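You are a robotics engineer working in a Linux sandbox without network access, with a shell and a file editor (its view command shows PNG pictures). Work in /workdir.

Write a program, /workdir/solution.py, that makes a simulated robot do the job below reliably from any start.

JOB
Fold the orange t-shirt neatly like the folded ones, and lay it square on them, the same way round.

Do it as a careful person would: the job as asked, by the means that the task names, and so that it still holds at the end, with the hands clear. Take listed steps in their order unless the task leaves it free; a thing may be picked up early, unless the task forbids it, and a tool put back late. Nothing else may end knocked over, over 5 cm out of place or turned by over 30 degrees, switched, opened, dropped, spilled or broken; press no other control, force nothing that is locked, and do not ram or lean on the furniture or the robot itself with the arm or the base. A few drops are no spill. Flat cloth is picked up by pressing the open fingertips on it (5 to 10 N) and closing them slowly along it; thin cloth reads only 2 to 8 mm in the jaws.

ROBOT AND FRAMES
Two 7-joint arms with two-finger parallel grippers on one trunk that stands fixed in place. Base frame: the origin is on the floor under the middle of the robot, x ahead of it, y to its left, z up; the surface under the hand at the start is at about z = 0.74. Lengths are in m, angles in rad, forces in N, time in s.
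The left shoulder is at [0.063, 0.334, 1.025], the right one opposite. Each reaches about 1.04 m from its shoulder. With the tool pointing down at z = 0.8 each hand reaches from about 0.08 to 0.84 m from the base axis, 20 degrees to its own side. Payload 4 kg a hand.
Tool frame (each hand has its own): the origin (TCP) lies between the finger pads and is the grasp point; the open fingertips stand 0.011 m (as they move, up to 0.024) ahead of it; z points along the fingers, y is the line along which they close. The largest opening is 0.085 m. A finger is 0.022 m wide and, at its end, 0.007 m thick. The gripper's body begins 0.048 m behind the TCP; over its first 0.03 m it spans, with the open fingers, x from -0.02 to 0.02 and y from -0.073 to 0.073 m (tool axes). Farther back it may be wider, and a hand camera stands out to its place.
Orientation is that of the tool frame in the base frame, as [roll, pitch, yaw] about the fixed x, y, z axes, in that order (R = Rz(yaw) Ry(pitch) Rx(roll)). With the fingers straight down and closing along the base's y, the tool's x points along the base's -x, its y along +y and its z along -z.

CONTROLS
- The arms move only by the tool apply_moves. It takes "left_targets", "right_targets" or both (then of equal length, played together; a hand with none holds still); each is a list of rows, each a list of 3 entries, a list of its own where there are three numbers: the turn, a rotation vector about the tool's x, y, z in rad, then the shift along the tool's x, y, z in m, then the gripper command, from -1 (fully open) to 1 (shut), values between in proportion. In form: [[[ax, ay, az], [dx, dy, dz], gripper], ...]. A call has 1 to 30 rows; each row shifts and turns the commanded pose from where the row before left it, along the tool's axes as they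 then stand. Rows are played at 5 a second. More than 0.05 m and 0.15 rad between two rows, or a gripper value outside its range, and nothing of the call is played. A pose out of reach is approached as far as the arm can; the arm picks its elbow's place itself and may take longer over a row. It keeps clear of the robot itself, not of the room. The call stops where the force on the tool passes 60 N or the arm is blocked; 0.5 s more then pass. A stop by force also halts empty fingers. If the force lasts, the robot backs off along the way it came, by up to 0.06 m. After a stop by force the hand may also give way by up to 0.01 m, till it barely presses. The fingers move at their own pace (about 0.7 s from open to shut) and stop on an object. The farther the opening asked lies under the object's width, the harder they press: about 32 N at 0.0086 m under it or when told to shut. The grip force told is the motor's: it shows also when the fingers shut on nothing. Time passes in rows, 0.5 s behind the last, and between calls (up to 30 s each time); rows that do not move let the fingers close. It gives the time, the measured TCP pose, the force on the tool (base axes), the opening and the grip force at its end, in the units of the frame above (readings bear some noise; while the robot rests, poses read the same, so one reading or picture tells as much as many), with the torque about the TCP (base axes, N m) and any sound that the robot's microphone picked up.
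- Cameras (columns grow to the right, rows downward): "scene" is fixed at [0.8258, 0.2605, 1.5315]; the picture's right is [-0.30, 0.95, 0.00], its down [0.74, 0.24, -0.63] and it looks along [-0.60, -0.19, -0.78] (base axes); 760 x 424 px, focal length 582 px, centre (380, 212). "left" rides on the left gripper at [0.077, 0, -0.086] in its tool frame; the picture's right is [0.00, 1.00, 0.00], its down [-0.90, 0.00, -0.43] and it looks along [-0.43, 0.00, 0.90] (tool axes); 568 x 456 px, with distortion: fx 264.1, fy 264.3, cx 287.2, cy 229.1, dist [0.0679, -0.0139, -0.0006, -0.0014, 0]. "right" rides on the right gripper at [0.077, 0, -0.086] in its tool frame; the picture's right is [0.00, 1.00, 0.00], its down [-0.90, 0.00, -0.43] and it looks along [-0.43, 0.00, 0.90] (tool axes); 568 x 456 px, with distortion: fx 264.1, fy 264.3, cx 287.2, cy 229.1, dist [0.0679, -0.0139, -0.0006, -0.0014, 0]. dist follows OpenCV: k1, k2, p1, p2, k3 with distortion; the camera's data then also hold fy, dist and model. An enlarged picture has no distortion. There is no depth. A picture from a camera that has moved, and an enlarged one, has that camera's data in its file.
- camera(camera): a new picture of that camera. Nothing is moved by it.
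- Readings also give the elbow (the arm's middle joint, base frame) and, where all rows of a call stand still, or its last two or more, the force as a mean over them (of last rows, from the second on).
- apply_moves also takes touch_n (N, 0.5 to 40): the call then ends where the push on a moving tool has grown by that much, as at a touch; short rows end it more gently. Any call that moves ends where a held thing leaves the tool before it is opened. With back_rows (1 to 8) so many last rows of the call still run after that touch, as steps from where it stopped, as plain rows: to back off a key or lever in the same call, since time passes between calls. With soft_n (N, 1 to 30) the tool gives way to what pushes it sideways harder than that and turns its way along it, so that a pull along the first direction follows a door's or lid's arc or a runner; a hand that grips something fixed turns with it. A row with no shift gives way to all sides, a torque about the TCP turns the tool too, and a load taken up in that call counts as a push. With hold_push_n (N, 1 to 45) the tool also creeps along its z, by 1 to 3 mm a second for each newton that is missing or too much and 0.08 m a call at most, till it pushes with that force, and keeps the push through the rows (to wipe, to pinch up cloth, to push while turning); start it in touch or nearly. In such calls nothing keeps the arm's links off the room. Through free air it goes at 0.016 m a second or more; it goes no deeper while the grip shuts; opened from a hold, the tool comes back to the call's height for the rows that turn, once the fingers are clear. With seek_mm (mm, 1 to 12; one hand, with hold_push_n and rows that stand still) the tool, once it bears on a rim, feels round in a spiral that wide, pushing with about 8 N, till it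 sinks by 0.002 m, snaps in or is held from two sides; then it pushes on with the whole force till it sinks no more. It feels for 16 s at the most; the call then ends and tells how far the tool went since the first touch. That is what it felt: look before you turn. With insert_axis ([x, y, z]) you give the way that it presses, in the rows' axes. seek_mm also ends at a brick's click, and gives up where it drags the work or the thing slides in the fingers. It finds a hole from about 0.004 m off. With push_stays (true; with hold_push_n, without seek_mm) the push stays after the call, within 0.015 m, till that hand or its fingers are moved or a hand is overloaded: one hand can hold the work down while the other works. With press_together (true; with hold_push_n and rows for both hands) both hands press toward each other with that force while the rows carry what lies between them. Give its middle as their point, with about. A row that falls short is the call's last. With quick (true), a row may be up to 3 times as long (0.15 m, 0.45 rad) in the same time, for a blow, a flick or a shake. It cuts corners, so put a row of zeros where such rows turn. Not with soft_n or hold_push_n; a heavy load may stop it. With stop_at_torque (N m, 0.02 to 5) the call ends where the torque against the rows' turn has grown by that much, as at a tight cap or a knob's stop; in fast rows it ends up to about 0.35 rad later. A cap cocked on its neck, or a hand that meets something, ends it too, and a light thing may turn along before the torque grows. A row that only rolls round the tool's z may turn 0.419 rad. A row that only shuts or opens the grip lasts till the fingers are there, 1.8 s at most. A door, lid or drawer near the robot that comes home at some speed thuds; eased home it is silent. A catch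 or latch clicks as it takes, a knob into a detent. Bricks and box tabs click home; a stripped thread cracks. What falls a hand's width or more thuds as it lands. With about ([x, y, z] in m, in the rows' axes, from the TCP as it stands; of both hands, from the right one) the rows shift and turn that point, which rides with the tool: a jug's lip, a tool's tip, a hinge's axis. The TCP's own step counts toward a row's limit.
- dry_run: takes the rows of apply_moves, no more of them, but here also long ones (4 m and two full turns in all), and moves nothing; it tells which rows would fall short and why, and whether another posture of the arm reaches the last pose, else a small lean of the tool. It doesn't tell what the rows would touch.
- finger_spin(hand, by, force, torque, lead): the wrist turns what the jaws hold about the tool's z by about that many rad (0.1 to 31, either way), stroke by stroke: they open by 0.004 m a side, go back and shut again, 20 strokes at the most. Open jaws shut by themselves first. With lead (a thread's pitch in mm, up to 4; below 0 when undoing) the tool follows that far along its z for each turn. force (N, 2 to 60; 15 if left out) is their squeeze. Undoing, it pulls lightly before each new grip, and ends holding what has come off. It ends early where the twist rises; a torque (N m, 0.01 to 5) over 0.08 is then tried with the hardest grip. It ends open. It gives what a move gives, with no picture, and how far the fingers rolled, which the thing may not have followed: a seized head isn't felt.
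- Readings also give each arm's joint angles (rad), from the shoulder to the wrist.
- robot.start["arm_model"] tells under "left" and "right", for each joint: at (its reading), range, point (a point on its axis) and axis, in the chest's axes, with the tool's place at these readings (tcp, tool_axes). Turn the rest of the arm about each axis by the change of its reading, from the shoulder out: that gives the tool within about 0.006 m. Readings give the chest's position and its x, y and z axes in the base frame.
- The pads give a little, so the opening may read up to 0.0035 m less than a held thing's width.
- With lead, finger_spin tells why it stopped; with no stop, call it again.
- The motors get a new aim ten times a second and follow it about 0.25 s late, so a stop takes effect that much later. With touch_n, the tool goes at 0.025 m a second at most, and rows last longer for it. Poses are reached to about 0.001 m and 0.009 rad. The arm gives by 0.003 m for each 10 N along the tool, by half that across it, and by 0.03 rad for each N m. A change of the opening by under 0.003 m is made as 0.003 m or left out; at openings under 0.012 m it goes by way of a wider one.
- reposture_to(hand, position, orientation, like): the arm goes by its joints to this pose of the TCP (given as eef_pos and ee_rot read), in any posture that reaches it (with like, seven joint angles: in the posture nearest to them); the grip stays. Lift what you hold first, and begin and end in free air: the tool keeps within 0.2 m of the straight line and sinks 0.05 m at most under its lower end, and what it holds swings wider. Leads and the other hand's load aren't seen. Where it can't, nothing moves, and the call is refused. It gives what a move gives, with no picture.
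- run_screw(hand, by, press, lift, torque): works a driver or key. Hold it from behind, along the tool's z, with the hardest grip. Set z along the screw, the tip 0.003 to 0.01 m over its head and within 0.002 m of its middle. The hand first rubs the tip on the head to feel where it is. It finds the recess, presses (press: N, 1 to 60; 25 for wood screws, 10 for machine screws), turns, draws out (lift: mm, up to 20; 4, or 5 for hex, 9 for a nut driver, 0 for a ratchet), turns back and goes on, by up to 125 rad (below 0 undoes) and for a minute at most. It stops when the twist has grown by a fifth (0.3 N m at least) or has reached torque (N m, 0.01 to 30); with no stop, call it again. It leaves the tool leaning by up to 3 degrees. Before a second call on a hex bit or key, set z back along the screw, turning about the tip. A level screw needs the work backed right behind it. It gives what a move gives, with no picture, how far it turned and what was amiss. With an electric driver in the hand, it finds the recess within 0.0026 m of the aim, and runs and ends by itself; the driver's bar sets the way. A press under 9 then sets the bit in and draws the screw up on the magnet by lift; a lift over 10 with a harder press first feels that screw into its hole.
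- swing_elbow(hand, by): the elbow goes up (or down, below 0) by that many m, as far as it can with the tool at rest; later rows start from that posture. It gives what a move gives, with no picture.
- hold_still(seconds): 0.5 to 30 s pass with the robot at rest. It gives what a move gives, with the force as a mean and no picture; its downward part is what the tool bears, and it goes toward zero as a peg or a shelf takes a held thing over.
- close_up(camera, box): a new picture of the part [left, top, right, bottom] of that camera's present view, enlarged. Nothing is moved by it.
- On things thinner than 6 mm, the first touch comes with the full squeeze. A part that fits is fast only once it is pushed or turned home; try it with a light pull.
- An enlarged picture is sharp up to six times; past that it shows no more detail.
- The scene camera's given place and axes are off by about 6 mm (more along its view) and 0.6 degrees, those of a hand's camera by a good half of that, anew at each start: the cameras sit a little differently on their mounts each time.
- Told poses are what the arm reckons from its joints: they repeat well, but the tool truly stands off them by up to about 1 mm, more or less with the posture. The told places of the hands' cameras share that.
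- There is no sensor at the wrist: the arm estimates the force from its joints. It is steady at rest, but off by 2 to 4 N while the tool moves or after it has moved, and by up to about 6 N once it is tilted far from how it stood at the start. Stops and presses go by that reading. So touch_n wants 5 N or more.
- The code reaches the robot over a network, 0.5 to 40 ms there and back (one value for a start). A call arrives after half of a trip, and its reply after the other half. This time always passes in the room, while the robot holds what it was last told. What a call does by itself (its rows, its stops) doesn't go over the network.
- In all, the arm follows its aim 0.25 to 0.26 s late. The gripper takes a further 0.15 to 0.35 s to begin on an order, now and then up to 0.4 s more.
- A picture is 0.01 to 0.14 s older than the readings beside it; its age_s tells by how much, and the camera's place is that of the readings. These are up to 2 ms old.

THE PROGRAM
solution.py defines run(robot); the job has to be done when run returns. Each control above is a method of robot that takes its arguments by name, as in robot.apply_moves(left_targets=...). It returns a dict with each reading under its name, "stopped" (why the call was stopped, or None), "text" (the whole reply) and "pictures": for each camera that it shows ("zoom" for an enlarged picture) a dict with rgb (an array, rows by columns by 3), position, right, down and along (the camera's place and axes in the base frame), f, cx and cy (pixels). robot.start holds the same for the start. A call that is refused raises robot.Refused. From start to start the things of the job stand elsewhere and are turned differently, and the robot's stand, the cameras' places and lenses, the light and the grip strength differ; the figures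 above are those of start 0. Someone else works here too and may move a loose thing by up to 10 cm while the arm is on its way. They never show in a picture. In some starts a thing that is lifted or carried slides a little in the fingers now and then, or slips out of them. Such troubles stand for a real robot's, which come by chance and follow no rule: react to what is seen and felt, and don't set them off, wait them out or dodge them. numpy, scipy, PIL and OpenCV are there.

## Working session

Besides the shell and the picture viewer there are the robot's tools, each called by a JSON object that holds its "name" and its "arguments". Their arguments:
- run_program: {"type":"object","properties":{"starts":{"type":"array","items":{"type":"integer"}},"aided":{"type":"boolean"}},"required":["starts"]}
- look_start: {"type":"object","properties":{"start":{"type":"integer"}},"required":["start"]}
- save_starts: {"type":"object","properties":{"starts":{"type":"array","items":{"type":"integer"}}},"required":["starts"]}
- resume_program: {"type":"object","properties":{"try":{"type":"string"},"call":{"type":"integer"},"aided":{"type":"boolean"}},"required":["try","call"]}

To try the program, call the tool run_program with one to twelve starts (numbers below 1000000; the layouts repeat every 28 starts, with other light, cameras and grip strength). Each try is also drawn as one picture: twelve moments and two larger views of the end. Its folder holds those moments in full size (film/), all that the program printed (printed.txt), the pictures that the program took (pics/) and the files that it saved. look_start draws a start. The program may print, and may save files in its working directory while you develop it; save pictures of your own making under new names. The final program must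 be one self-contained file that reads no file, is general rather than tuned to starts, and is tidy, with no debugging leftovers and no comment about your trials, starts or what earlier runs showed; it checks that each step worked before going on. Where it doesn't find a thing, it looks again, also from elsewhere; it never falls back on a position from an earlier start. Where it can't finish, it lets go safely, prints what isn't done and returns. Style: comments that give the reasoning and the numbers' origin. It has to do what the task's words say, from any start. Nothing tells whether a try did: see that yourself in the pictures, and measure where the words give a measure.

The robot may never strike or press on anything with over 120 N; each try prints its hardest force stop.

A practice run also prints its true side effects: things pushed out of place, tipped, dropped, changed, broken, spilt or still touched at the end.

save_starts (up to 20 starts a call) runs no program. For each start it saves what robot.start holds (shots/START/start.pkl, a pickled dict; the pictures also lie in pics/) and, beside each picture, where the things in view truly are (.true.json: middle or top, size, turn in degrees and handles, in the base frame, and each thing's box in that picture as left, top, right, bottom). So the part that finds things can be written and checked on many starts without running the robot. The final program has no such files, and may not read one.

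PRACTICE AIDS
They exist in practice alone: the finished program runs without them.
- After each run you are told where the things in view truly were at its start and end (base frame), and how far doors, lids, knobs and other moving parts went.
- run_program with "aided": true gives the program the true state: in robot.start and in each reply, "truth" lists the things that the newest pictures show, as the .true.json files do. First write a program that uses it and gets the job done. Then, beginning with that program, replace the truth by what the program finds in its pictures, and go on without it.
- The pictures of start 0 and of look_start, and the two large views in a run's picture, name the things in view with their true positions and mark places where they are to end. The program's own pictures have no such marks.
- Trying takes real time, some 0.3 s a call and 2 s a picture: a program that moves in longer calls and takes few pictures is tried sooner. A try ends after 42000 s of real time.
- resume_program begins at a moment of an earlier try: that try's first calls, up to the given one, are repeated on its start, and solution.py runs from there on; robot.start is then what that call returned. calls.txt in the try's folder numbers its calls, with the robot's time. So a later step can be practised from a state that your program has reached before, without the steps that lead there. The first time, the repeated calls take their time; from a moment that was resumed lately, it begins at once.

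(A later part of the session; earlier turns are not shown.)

View /workdir/v/p.jpg

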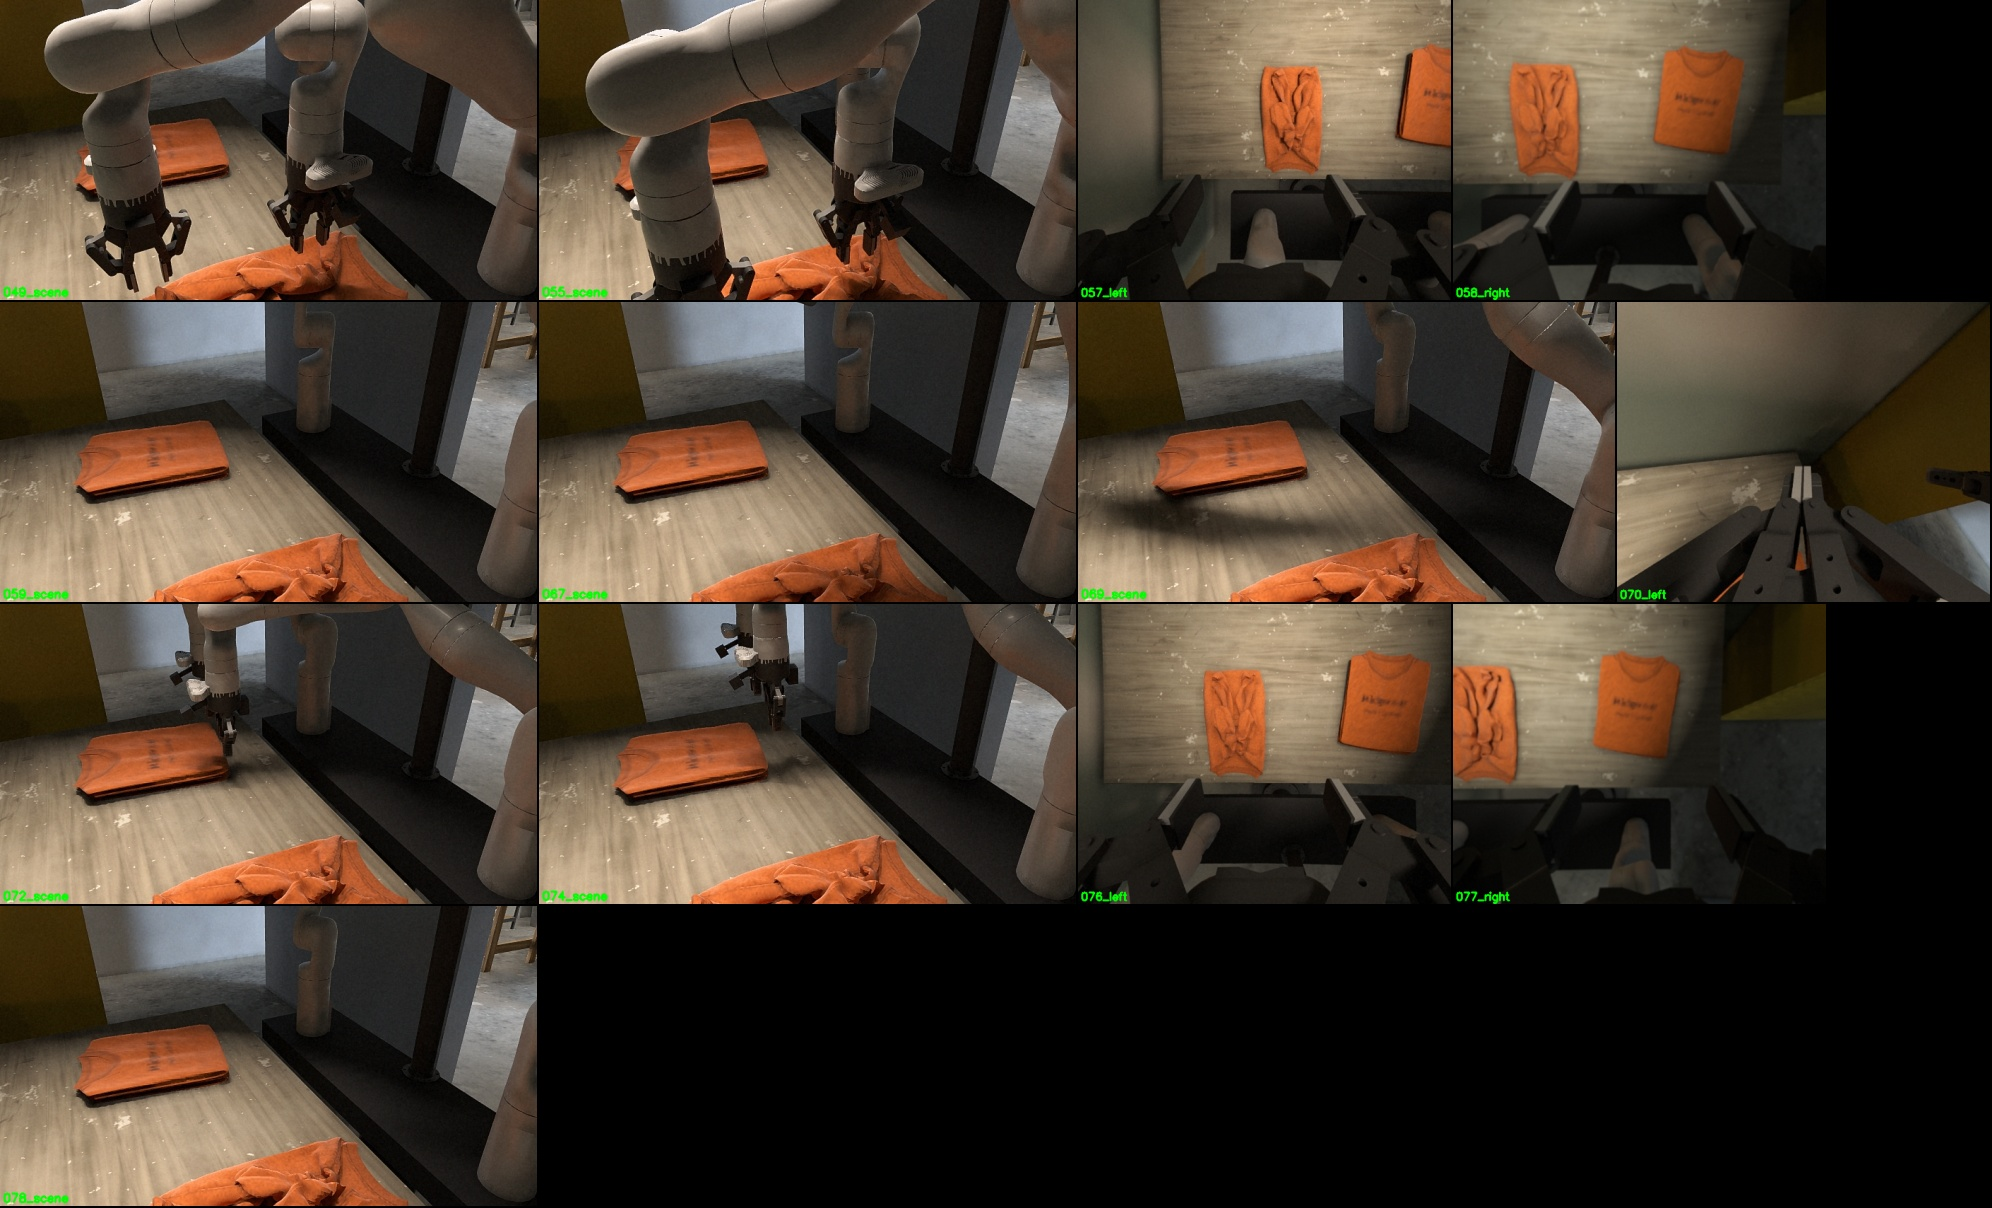

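```bash
cd /workdir/dev; mkdir -p old; cp -r src old/src_strip; cat mock2.py; cat mock.py; cat base.py | head -80; for s in 0 26 15 14 13 6 3; do d=../runs/019_start$s; [ -d $d ] || d=../runs/020_start$s; echo == $s; awk '/>> lay_flat/,/>> look/' $d/log.txt | grep -v '^ *J' | grep -E 'grasps|own_corners' | sed -E "s/.*'own_corners'/own/" | cut -c1-200 | sed -n '1,2p;$p'; done
```

```text
"""Kinematics and drawn pictures: catches exceptions, unreachable rows and arms too near each other."""
import sys, os, pickle, json, glob, importlib.util, time
sys.path.insert(0, '/workdir/dev')
import numpy as np, cv2
from scipy.spatial.transform import Rotation as Rot
from base import Kin, HANDS, LAY
from mock import Mock
HALF = [(0, .0685), (-.025, .10), (-.034, .143), (-.075, .235), (-.2, .29), (-.28, .27), (-.28, .237), (-.687, .22)]
def shirt(lo=-1, hi=1):
    p = [(-.02, 0), (-.015, .04)] + HALF
    p = np.array(p + [(a, -b) for a, b in p[::-1]]); p[:, 1] = p[:, 1].clip(lo, hi); return p
def place(p, o, a):
    c, s = np.cos(np.radians(a)), np.sin(np.radians(a)); return np.asarray(p) @ np.array([[c, s], [-s, c]]) + o
class M(Mock):
    def __init__(self, s):
        super().__init__(s); L = LAY[int(s) % 28]; self.k = 0; self.held = False; self.gap = (9,)
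        self.xe = min((0.22, 0.27, 0.32, 0.37), key=lambda x: abs(L['c'][0] - 0.255 - x)); self.xe = min(self.xe, L['c'][0] - 0.24)
        q = shirt(-.138, .138); q[:, 0] = q[:, 0].clip(-.356, 1) + .178; self.pile = place(q, L['p'], L['yaw'] + 90)
        self.cloth = place([(.17, .07), (.15, 0), (.17, -.07), (.14, -.19), (.07, -.2), (.06, -.11), (-.23, -.04), (-.15, .1), (-.07, .1), (-.07, .18), (.12, .15)], L['c'], 0)
        rng = np.random.default_rng(0); self.tex = cv2.GaussianBlur(rng.normal(1, .5, (700, 1000)).astype(np.float32), (0, 0), 2)
    def apply_moves(self, left_targets=None, right_targets=None, **kw):
        n = len(left_targets or right_targets)
        for i in range(n):
            if i == 0: P = {h: self.K[h].fk(self.q[h])[:2] for h in HANDS}; worst = {}
            for h, rows in zip(HANDS, (left_targets, right_targets)):
                if not rows: continue
                a, d, g = rows[i]; p, R = P[h]
                assert np.linalg.norm(d) <= (0.15 if kw.get('quick') else 0.05) and np.linalg.norm(a) <= 0.15 and -1 <= g <= 1 and n <= 30
                P[h] = p + R @ d, R @ Rot.from_rotvec(a).as_matrix()
                self.q[h], e = self.K[h].ik(*P[h], self.q[h], margin=0.0, iters=25)
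                if e > max(0.003, worst.get(h, (0,))[0]): worst[h] = (round(e, 3), i, np.round(P[h][0], 3), np.round(self.q[h], 2))
                self.w[h] = max(0.003, (1 - g) / 2 * 0.085)
            pts = []
            for h in HANDS:
                p, R, _, pt = self.K[h].fk(self.q[h]); c = np.array([pt[1], pt[3], pt[5], p - 0.15 * R[:, 2]]); pts.append(np.linspace(c[:-1], c[1:], 10).reshape(-1, 3))
            self.gap = min(self.gap, (round(np.linalg.norm(pts[0][:, None] - pts[1], axis=2).min(), 3), self.n + 1))
            shut = self.w['left'] < 0.004
            if self.held and not shut: self.release(P)
            self.held = shut
        for h in worst: print('  SHORT call', self.n + 1, 'phase', self.k, h, *worst[h])
        self.t += 0.2 * n + 0.5
        return self.reply()
    def release(self, P):
        self.k += 1; l, r = (P[h][0] + 0.02 * P[h][1][:, 2] for h in HANDS); m = (l + r)[:2] / 2
        if self.k == 1: self.cloth = place([(0, .225), (0, -.225), (.5, -.28), (.5, .28)], (self.xe + .1, m[1]), 2)
        if self.k == 2: self.o = m + (0.667, 0); self.cloth = place(shirt(), self.o, 0)
        if self.k == 3: self.lo = m[1] - self.o[1] - .006; self.cloth = place(shirt(self.lo), self.o, 0)
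        if self.k == 4: self.cloth = place(shirt(self.lo, m[1] - self.o[1] + .006), self.o, 0)
        if self.k == 5: self.cloth = self.pile
        print('   release', self.k, np.round(l, 3), np.round(r, 3), 't', round(self.t)) if os.environ.get('V') else 0
    def camera(self, camera):
        r = self.reply(); base = self.start['pictures'][camera]
        if camera == 'scene': r['pictures'] = {camera: base}; return r
        p, R = self.K[camera].fk(self.q[camera])[:2]
        pic = dict(dist=np.zeros(5), f=264.0, cx=284.0, cy=228.0, position=p + R @ [.077, 0, -.086], right=R[:, 1], down=R @ [-.9026, 0, -.4305], along=R @ [-.4305, 0, .9026])
        u, v = np.meshgrid(np.arange(568) + .5, np.arange(456) + .5)
        ray = ((u - 284) / 264)[..., None] * pic['right'] + ((v - 228) / 264)[..., None] * pic['down'] + pic['along']
        def look(z, img):
            h = pic['position'] + ray * ((z - pic['position'][2]) / np.minimum(ray[..., 2:], -1e-3))
            return cv2.remap(img, ((h[..., 1] + 1) / .002).astype(np.float32), (h[..., 0] / .002).astype(np.float32), cv2.INTER_LINEAR)
        def poly(q): m = np.zeros((700, 1000), np.float32); cv2.fillPoly(m, [np.round(np.c_[(q[:, 1] + 1), q[:, 0]] / .002).astype(np.int32)], 1); return m
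        tab = poly(np.array([(self.xe, -1), (self.xe + .815, -1), (self.xe + .815, 1), (self.xe, 1)]))
        im = 60 + look(.74, tab)[..., None] * np.array([105, 90, 70.]); o = np.array([220, 115, 55.])
        a = look(.742, poly(self.cloth) * tab)[..., None]; im = im * (1 - a) + a * o
        a = look(.772, poly(self.pile))[..., None]; im = im * (1 - a) + a * o * look(.772, self.tex)[..., None]
        pic['rgb'] = im.clip(0, 255).astype(np.uint8); r['pictures'] = {camera: pic}; return r
if __name__ == '__main__':
    os.makedirs('/tmp/mock', exist_ok=True); os.chdir('/tmp/mock')
    spec = importlib.util.spec_from_file_location('sol', '/workdir/solution.py'); m = importlib.util.module_from_spec(spec); spec.loader.exec_module(m)
    for s in sys.argv[1:]:
        open('log.txt', 'w'); r = M(s); t = time.time(); m.run(r); print('start', s, 'time', round(r.t), 'calls', r.n, 'releases', r.k, 'gap', r.gap, 'cpu', round(time.time() - t))
"""Kinematics-only stand-in for the robot: catches exceptions and unreachable rows."""
import sys, os, pickle, importlib.util
sys.path.insert(0, '/workdir/dev')
import numpy as np
from scipy.spatial.transform import Rotation as Rot
from base import Kin, HANDS
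class Mock:
    class Refused(Exception): pass
    def __init__(self, s):
        self.start = pickle.load(open(f'/workdir/shots/{s}/start.pkl', 'rb'))
        self.K = {h: Kin(self.start, h) for h in HANDS}
        self.q = {h: np.array(self.start[h + '_joint angles']) for h in HANDS}
        if os.environ.get('FROM'):
            l = [x for x in open('/workdir/runs/' + os.environ['FROM'] + '/log.txt') if x.strip().startswith('J ')][-1]
            a, b = eval(l.strip()[2:].replace('] [', '], ['))
            self.q = dict(left=np.array(a), right=np.array(b))
        self.w = {h: 0.085 for h in HANDS}; self.t = 0; self.n = 0
        if os.environ.get('FROM'): self.start = dict(self.start, **{k: v for k, v in self.reply().items() if k != 'pictures'})
    def reply(self, stopped=None):
        r = dict(stopped=stopped, text='', time=round(self.t, 1), pictures={}); self.n += 1
        for h in HANDS:
            p, R = self.K[h].fk(self.q[h])[:2]
            r.update({h + '_eef_pos': p.tolist(), h + '_ee_rot': Rot.from_matrix(R).as_euler('xyz').tolist(), h + '_gripper_width': round(self.w[h], 4), h + '_ft_force': [0, 0, 0], h + '_joint angles': self.q[h].tolist()})
        y = getattr(self, 'yc', 0.15)
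        r['truth'] = [dict(name='orange t-shirt', own_corners=[[0.77, y + 0.23, 0.74], [0.77, y - 0.23, 0.74], [0.3, y + 0.3, 0.74], [0.3, y - 0.3, 0.74]], neck=[0.45, y, 0.74])]
        return r
    def apply_moves(self, left_targets=None, right_targets=None, quick=False, **kw):
        n = 0
        for h, rows in zip(HANDS, (left_targets, right_targets)):
            if not rows: continue
            n = len(rows); assert n <= 30
            p, R = self.K[h].fk(self.q[h])[:2]; worst = (0,)
            for i, (a, d, g) in enumerate(rows):
                assert np.linalg.norm(d) <= (0.15 if quick else 0.05) and np.linalg.norm(a) <= (0.45 if quick else 0.15) and -1 <= g <= 1, (a, d, g)
                p = p + R @ d; R = R @ Rot.from_rotvec(a).as_matrix()
                self.q[h], e = self.K[h].ik(p, R, self.q[h], margin=0.0, iters=25)
                if e > worst[0]: worst = (round(e, 3), i, np.round(p, 3), np.round(self.q[h], 2))
                self.w[h] = max(0.003, (1 - g) / 2 * 0.085)
            if worst[0] > 0.003: print('  SHORT call', self.n + 1, h, *worst)
        self.t += 0.2 * n + 0.5
        return self.reply()
    def reposture_to(self, hand, position, orientation, like):
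        self.q[hand], e = self.K[hand].ik(np.array(position), Rot.from_euler('xyz', orientation).as_matrix(), like)
        if e > 0.003: print('  SHORT reposture', hand, e)
        self.t += 4
        return self.reply()
    def camera(self, camera):
        r = self.reply(); r['pictures'] = {camera: __import__('vw').load('/workdir/runs/' + os.environ['PIC']) if os.environ.get('PIC') else self.start['pictures'][camera]}; return r
    def close_up(self, camera, box):
        r = self.reply(); r['pictures'] = {'zoom': self.start['pictures'][camera]}; return r
    def hold_still(self, seconds): self.t += seconds; return self.reply()
if __name__ == '__main__':
    os.makedirs('/tmp/mock', exist_ok=True); os.chdir('/tmp/mock')
    spec = importlib.util.spec_from_file_location('sol', '/workdir/solution.py'); m = importlib.util.module_from_spec(spec); spec.loader.exec_module(m)
    for s in sys.argv[1:]:
        r = Mock(s); r.yc = 0.5 if s == '15' else 0.15; print('start', s); m.run(r); print('  time', round(r.t), 'calls', r.n)
import time, pickle, json
import numpy as np
import cv2
from scipy.spatial.transform import Rotation as Rot, Slerp

HANDS = ("left", "right")
OPEN, SHUT = -1.0, 1.0
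DOWN = np.diag([-1.0, 1.0, -1.0])

def rz(a): return Rot.from_rotvec([0, 0, a]).as_matrix()
def ry(a): return Rot.from_rotvec([0, a, 0]).as_matrix()
def rx(a): return Rot.from_rotvec([a, 0, 0]).as_matrix()
def grip_for(width): return float(np.clip(1 - 2 * width / 0.085, -1, 1))
D = np.radians

class Arms:
    def __init__(self, robot):
        self.robot = robot
        self.last = robot.start
        self.grip = {h: (OPEN if robot.start[h + "_gripper_width"] > 0.02 else SHUT) for h in HANDS}
        self.t0 = time.time()
        self.n = 0
        self.aim = {}
    def pos(self, h): return np.array(self.last[h + "_eef_pos"], float)
    def rot(self, h): return Rot.from_euler("xyz", self.last[h + "_ee_rot"]).as_matrix()
    def width(self, h): return self.last[h + "_gripper_width"]
    def force(self, h): return np.array(self.last[h + "_ft_force"], float)
    def cmd(self, h):
        p, R = self.pos(h), self.rot(h)
        a = self.aim.get(h)
        if a is not None and np.linalg.norm(a[0] - p) < 0.009 and Rot.from_matrix(a[1].T @ R).magnitude() < 0.06: return a
        return p, R
    def rows(self, h, poses):
        p, R = self.cmd(h)
        out = []
        for q, S, g in poses:
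            out.append([Rot.from_matrix(R.T @ S).as_rotvec().tolist(), (R.T @ (q - p)).tolist(), float(g)])
            p, R = q, S
        return out
    def play(self, tracks, **kw):
        n = len(next(iter(tracks.values())))
        for i in range(0, n, 30):
            args = {h + "_targets": self.rows(h, t[i:i + 30]) for h, t in tracks.items()}
            self.last = self.robot.apply_moves(**args, **kw)
            for h, t in tracks.items():
                self.grip[h] = t[i:i + 30][-1][2]
                self.aim[h] = None if self.last['stopped'] or 'hold_push_n' in kw else t[i:i + 30][-1][:2]
            self.log('move')
            if self.last["stopped"]: break
        return self.last
    def log(self, what):
        r = self.last
        self.n += 1
        with open('log.txt', 'a') as f:
            extra = [l for l in r["text"].split("\n") if not l.startswith(("time:", "left_", "right_", "chest")) and "joints allow" not in l]
            print(f"[{time.strftime('%H:%M:%S')} {time.time()-self.t0:5.0f}s] t={r['time']} {what} stop={(r['stopped'] or '')[:90]}", *[f"{h[0]} {np.round(r[h+'_eef_pos'],3).tolist()} w={r[h+'_gripper_width']} F={r[h+'_ft_force']}" for h in HANDS], extra, file=f)
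            print('       J', *[np.round(r[h+'_joint angles'],2).tolist() for h in HANDS], file=f)
            for t in r.get('truth', []) or []:
                if isinstance(t, dict) and t['name'] == 'orange t-shirt': print('       T', {k: v for k, v in t.items() if k in ('own_corners','neck','lies_open')}, file=f)
    def path(self, ways, step=0.045, turn=0.135):
        """ways: list of dict hand -> (p, R, g); optional key 'step', 'n'."""
        hands = [h for h in HANDS if any(h in w for w in ways)]
        cur = {h: (*self.cmd(h), self.grip[h]) for h in hands}
        tr = {h: [] for h in hands}
        for w in ways:
            nxt = {}
            n = w.get('n', 1)
            for h in hands:
                p, R, g = (list(w.get(h, ())) + [None] * 3)[:3]
                nxt[h] = (cur[h][0] if p is None else np.array(p, float), cur[h][1] if R is None else R, cur[h][2] if g is None else g)
                n = max(n, int(np.ceil(np.linalg.norm(nxt[h][0] - cur[h][0]) / w.get('step', step))),
                        int(np.ceil(Rot.from_matrix(cur[h][1].T @ nxt[h][1]).magnitude() / turn)))
            for h in hands:
                v = Rot.from_matrix(cur[h][1].T @ nxt[h][1]).as_rotvec()
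                for k in range(1, n + 1):
                    s = k / n
                    tr[h].append((cur[h][0] + s * (nxt[h][0] - cur[h][0]), cur[h][1] @ Rot.from_rotvec(s * v).as_matrix(), cur[h][2] + s * (nxt[h][2] - cur[h][2])))
            cur = nxt
        return tr
    def go(self, *ways, step=0.045, turn=0.135, **kw):
== 0
own: [[0.449, 0.412, 0.768], [0.345, 0.012, 0.76], [0.816, -0.133, 0.742], [0.853, 0.404, 0.787]], 'lies_open': 0.64, 'neck': [0.816, 0.117, 0.742]}
   grasps {'left': ([0.434, 0.412], 0, 0, 0.0), 'right': ([0.354, 0.02], 0, 0, 0.0)}
own: [[0.246, 0.328, 0.742], [0.252, -0.103, 0.742], [0.806, -0.119, 0.741], [0.761, 0.331, 0.741]], 'lies_open': 0.9, 'neck': [0.905, 0.14, 0.742]}
== 26
own: [[0.534, 0.296, 0.772], [0.519, -0.126, 0.766], [0.924, -0.188, 0.741], [0.899, 0.335, 0.778]], 'lies_open': 0.63, 'neck': [0.977, 0.081, 0.742]}
   grasps {'left': ([0.534, 0.296], 0, 0, 0.0), 'right': ([0.532, -0.112], 0, 0, 0.0)}
own: [[0.318, 0.293, 0.741], [0.302, -0.137, 0.736], [0.848, -0.169, 0.741], [0.871, 0.338, 0.779]], 'lies_open': 0.89, 'neck': [0.959, 0.075, 0.742]}
== 15
own: [[0.555, 0.745, 0.768], [0.534, 0.313, 0.765], [0.886, 0.231, 0.741], [0.866, 0.748, 0.791]], 'lies_open': 0.57, 'neck': [0.911, 0.493, 0.742]}
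   grasps {'left': ([0.54, 0.734], 0, 0, 0.0), 'right': ([0.536, 0.328], 6, 36, 0.0)}
own: [[0.323, 0.587, 0.64], [0.278, 0.177, 0.639], [0.758, 0.184, 0.769], [0.696, 0.637, 0.741]], 'lies_open': 0.72, 'neck': [0.869, 0.385, 0.742]}
== 14
own: [[0.411, 0.332, 0.767], [0.34, -0.058, 0.761], [0.834, -0.191, 0.747], [0.794, 0.328, 0.787]], 'lies_open': 0.67, 'neck': [0.781, 0.064, 0.741]}
   grasps {'left': ([0.412, 0.334], 0, 0, 0.0), 'right': ([0.356, -0.048], 0, 0, 0.0)}
own: [[0.25, 0.289, 0.742], [0.244, -0.146, 0.746], [0.798, -0.166, 0.742], [0.787, 0.392, 0.741]], 'lies_open': 0.91, 'neck': [0.906, 0.079, 0.742]}
== 13
own: [[0.532, 0.358, 0.766], [0.477, -0.02, 0.761], [0.945, -0.158, 0.741], [0.89, 0.35, 0.779]], 'lies_open': 0.66, 'neck': [0.939, 0.098, 0.742]}
   grasps {'left': ([0.538, 0.36], 0, 0, 0.0), 'right': ([0.49, -0.018], 0, 0, 0.0)}
own: [[0.315, 0.3, 0.746], [0.31, -0.086, 0.746], [0.84, -0.159, 0.741], [0.861, 0.355, 0.774]], 'lies_open': 0.85, 'neck': [0.944, 0.073, 0.742]}
== 6
own: [[0.522, 0.439, 0.742], [0.415, 0.062, 0.774], [0.895, -0.097, 0.745], [0.837, 0.419, 0.77]], 'lies_open': 0.68, 'neck': [0.851, 0.171, 0.741]}
   grasps {'left': ([0.484, 0.426], 0, 0, 0.0), 'right': ([0.424, 0.06], 0, 0, 0.0)}
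own: [[0.314, 0.32, 0.742], [0.316, 0.008, 0.759], [0.831, -0.1, 0.741], [0.792, 0.404, 0.741]], 'lies_open': 0.81, 'neck': [0.944, 0.118, 0.742]}
== 3
own: [[0.516, 0.391, 0.742], [0.408, 0.017, 0.767], [0.895, -0.13, 0.744], [0.85, 0.398, 0.791]], 'lies_open': 0.65, 'neck': [0.894, 0.116, 0.742]}
   grasps {'left': ([0.494, 0.386], 0, 0, 0.0), 'right': ([0.416, 0.018], 0, 0, 0.0)}
own: [[0.607, 0.332, 1.405], [0.591, 0.261, 1.056], [0.732, 0.346, 0.741], [0.679, 0.429, 0.936]], 'lies_open': 0.1, 'neck': [0.658, 0.446, 0.764]}
```

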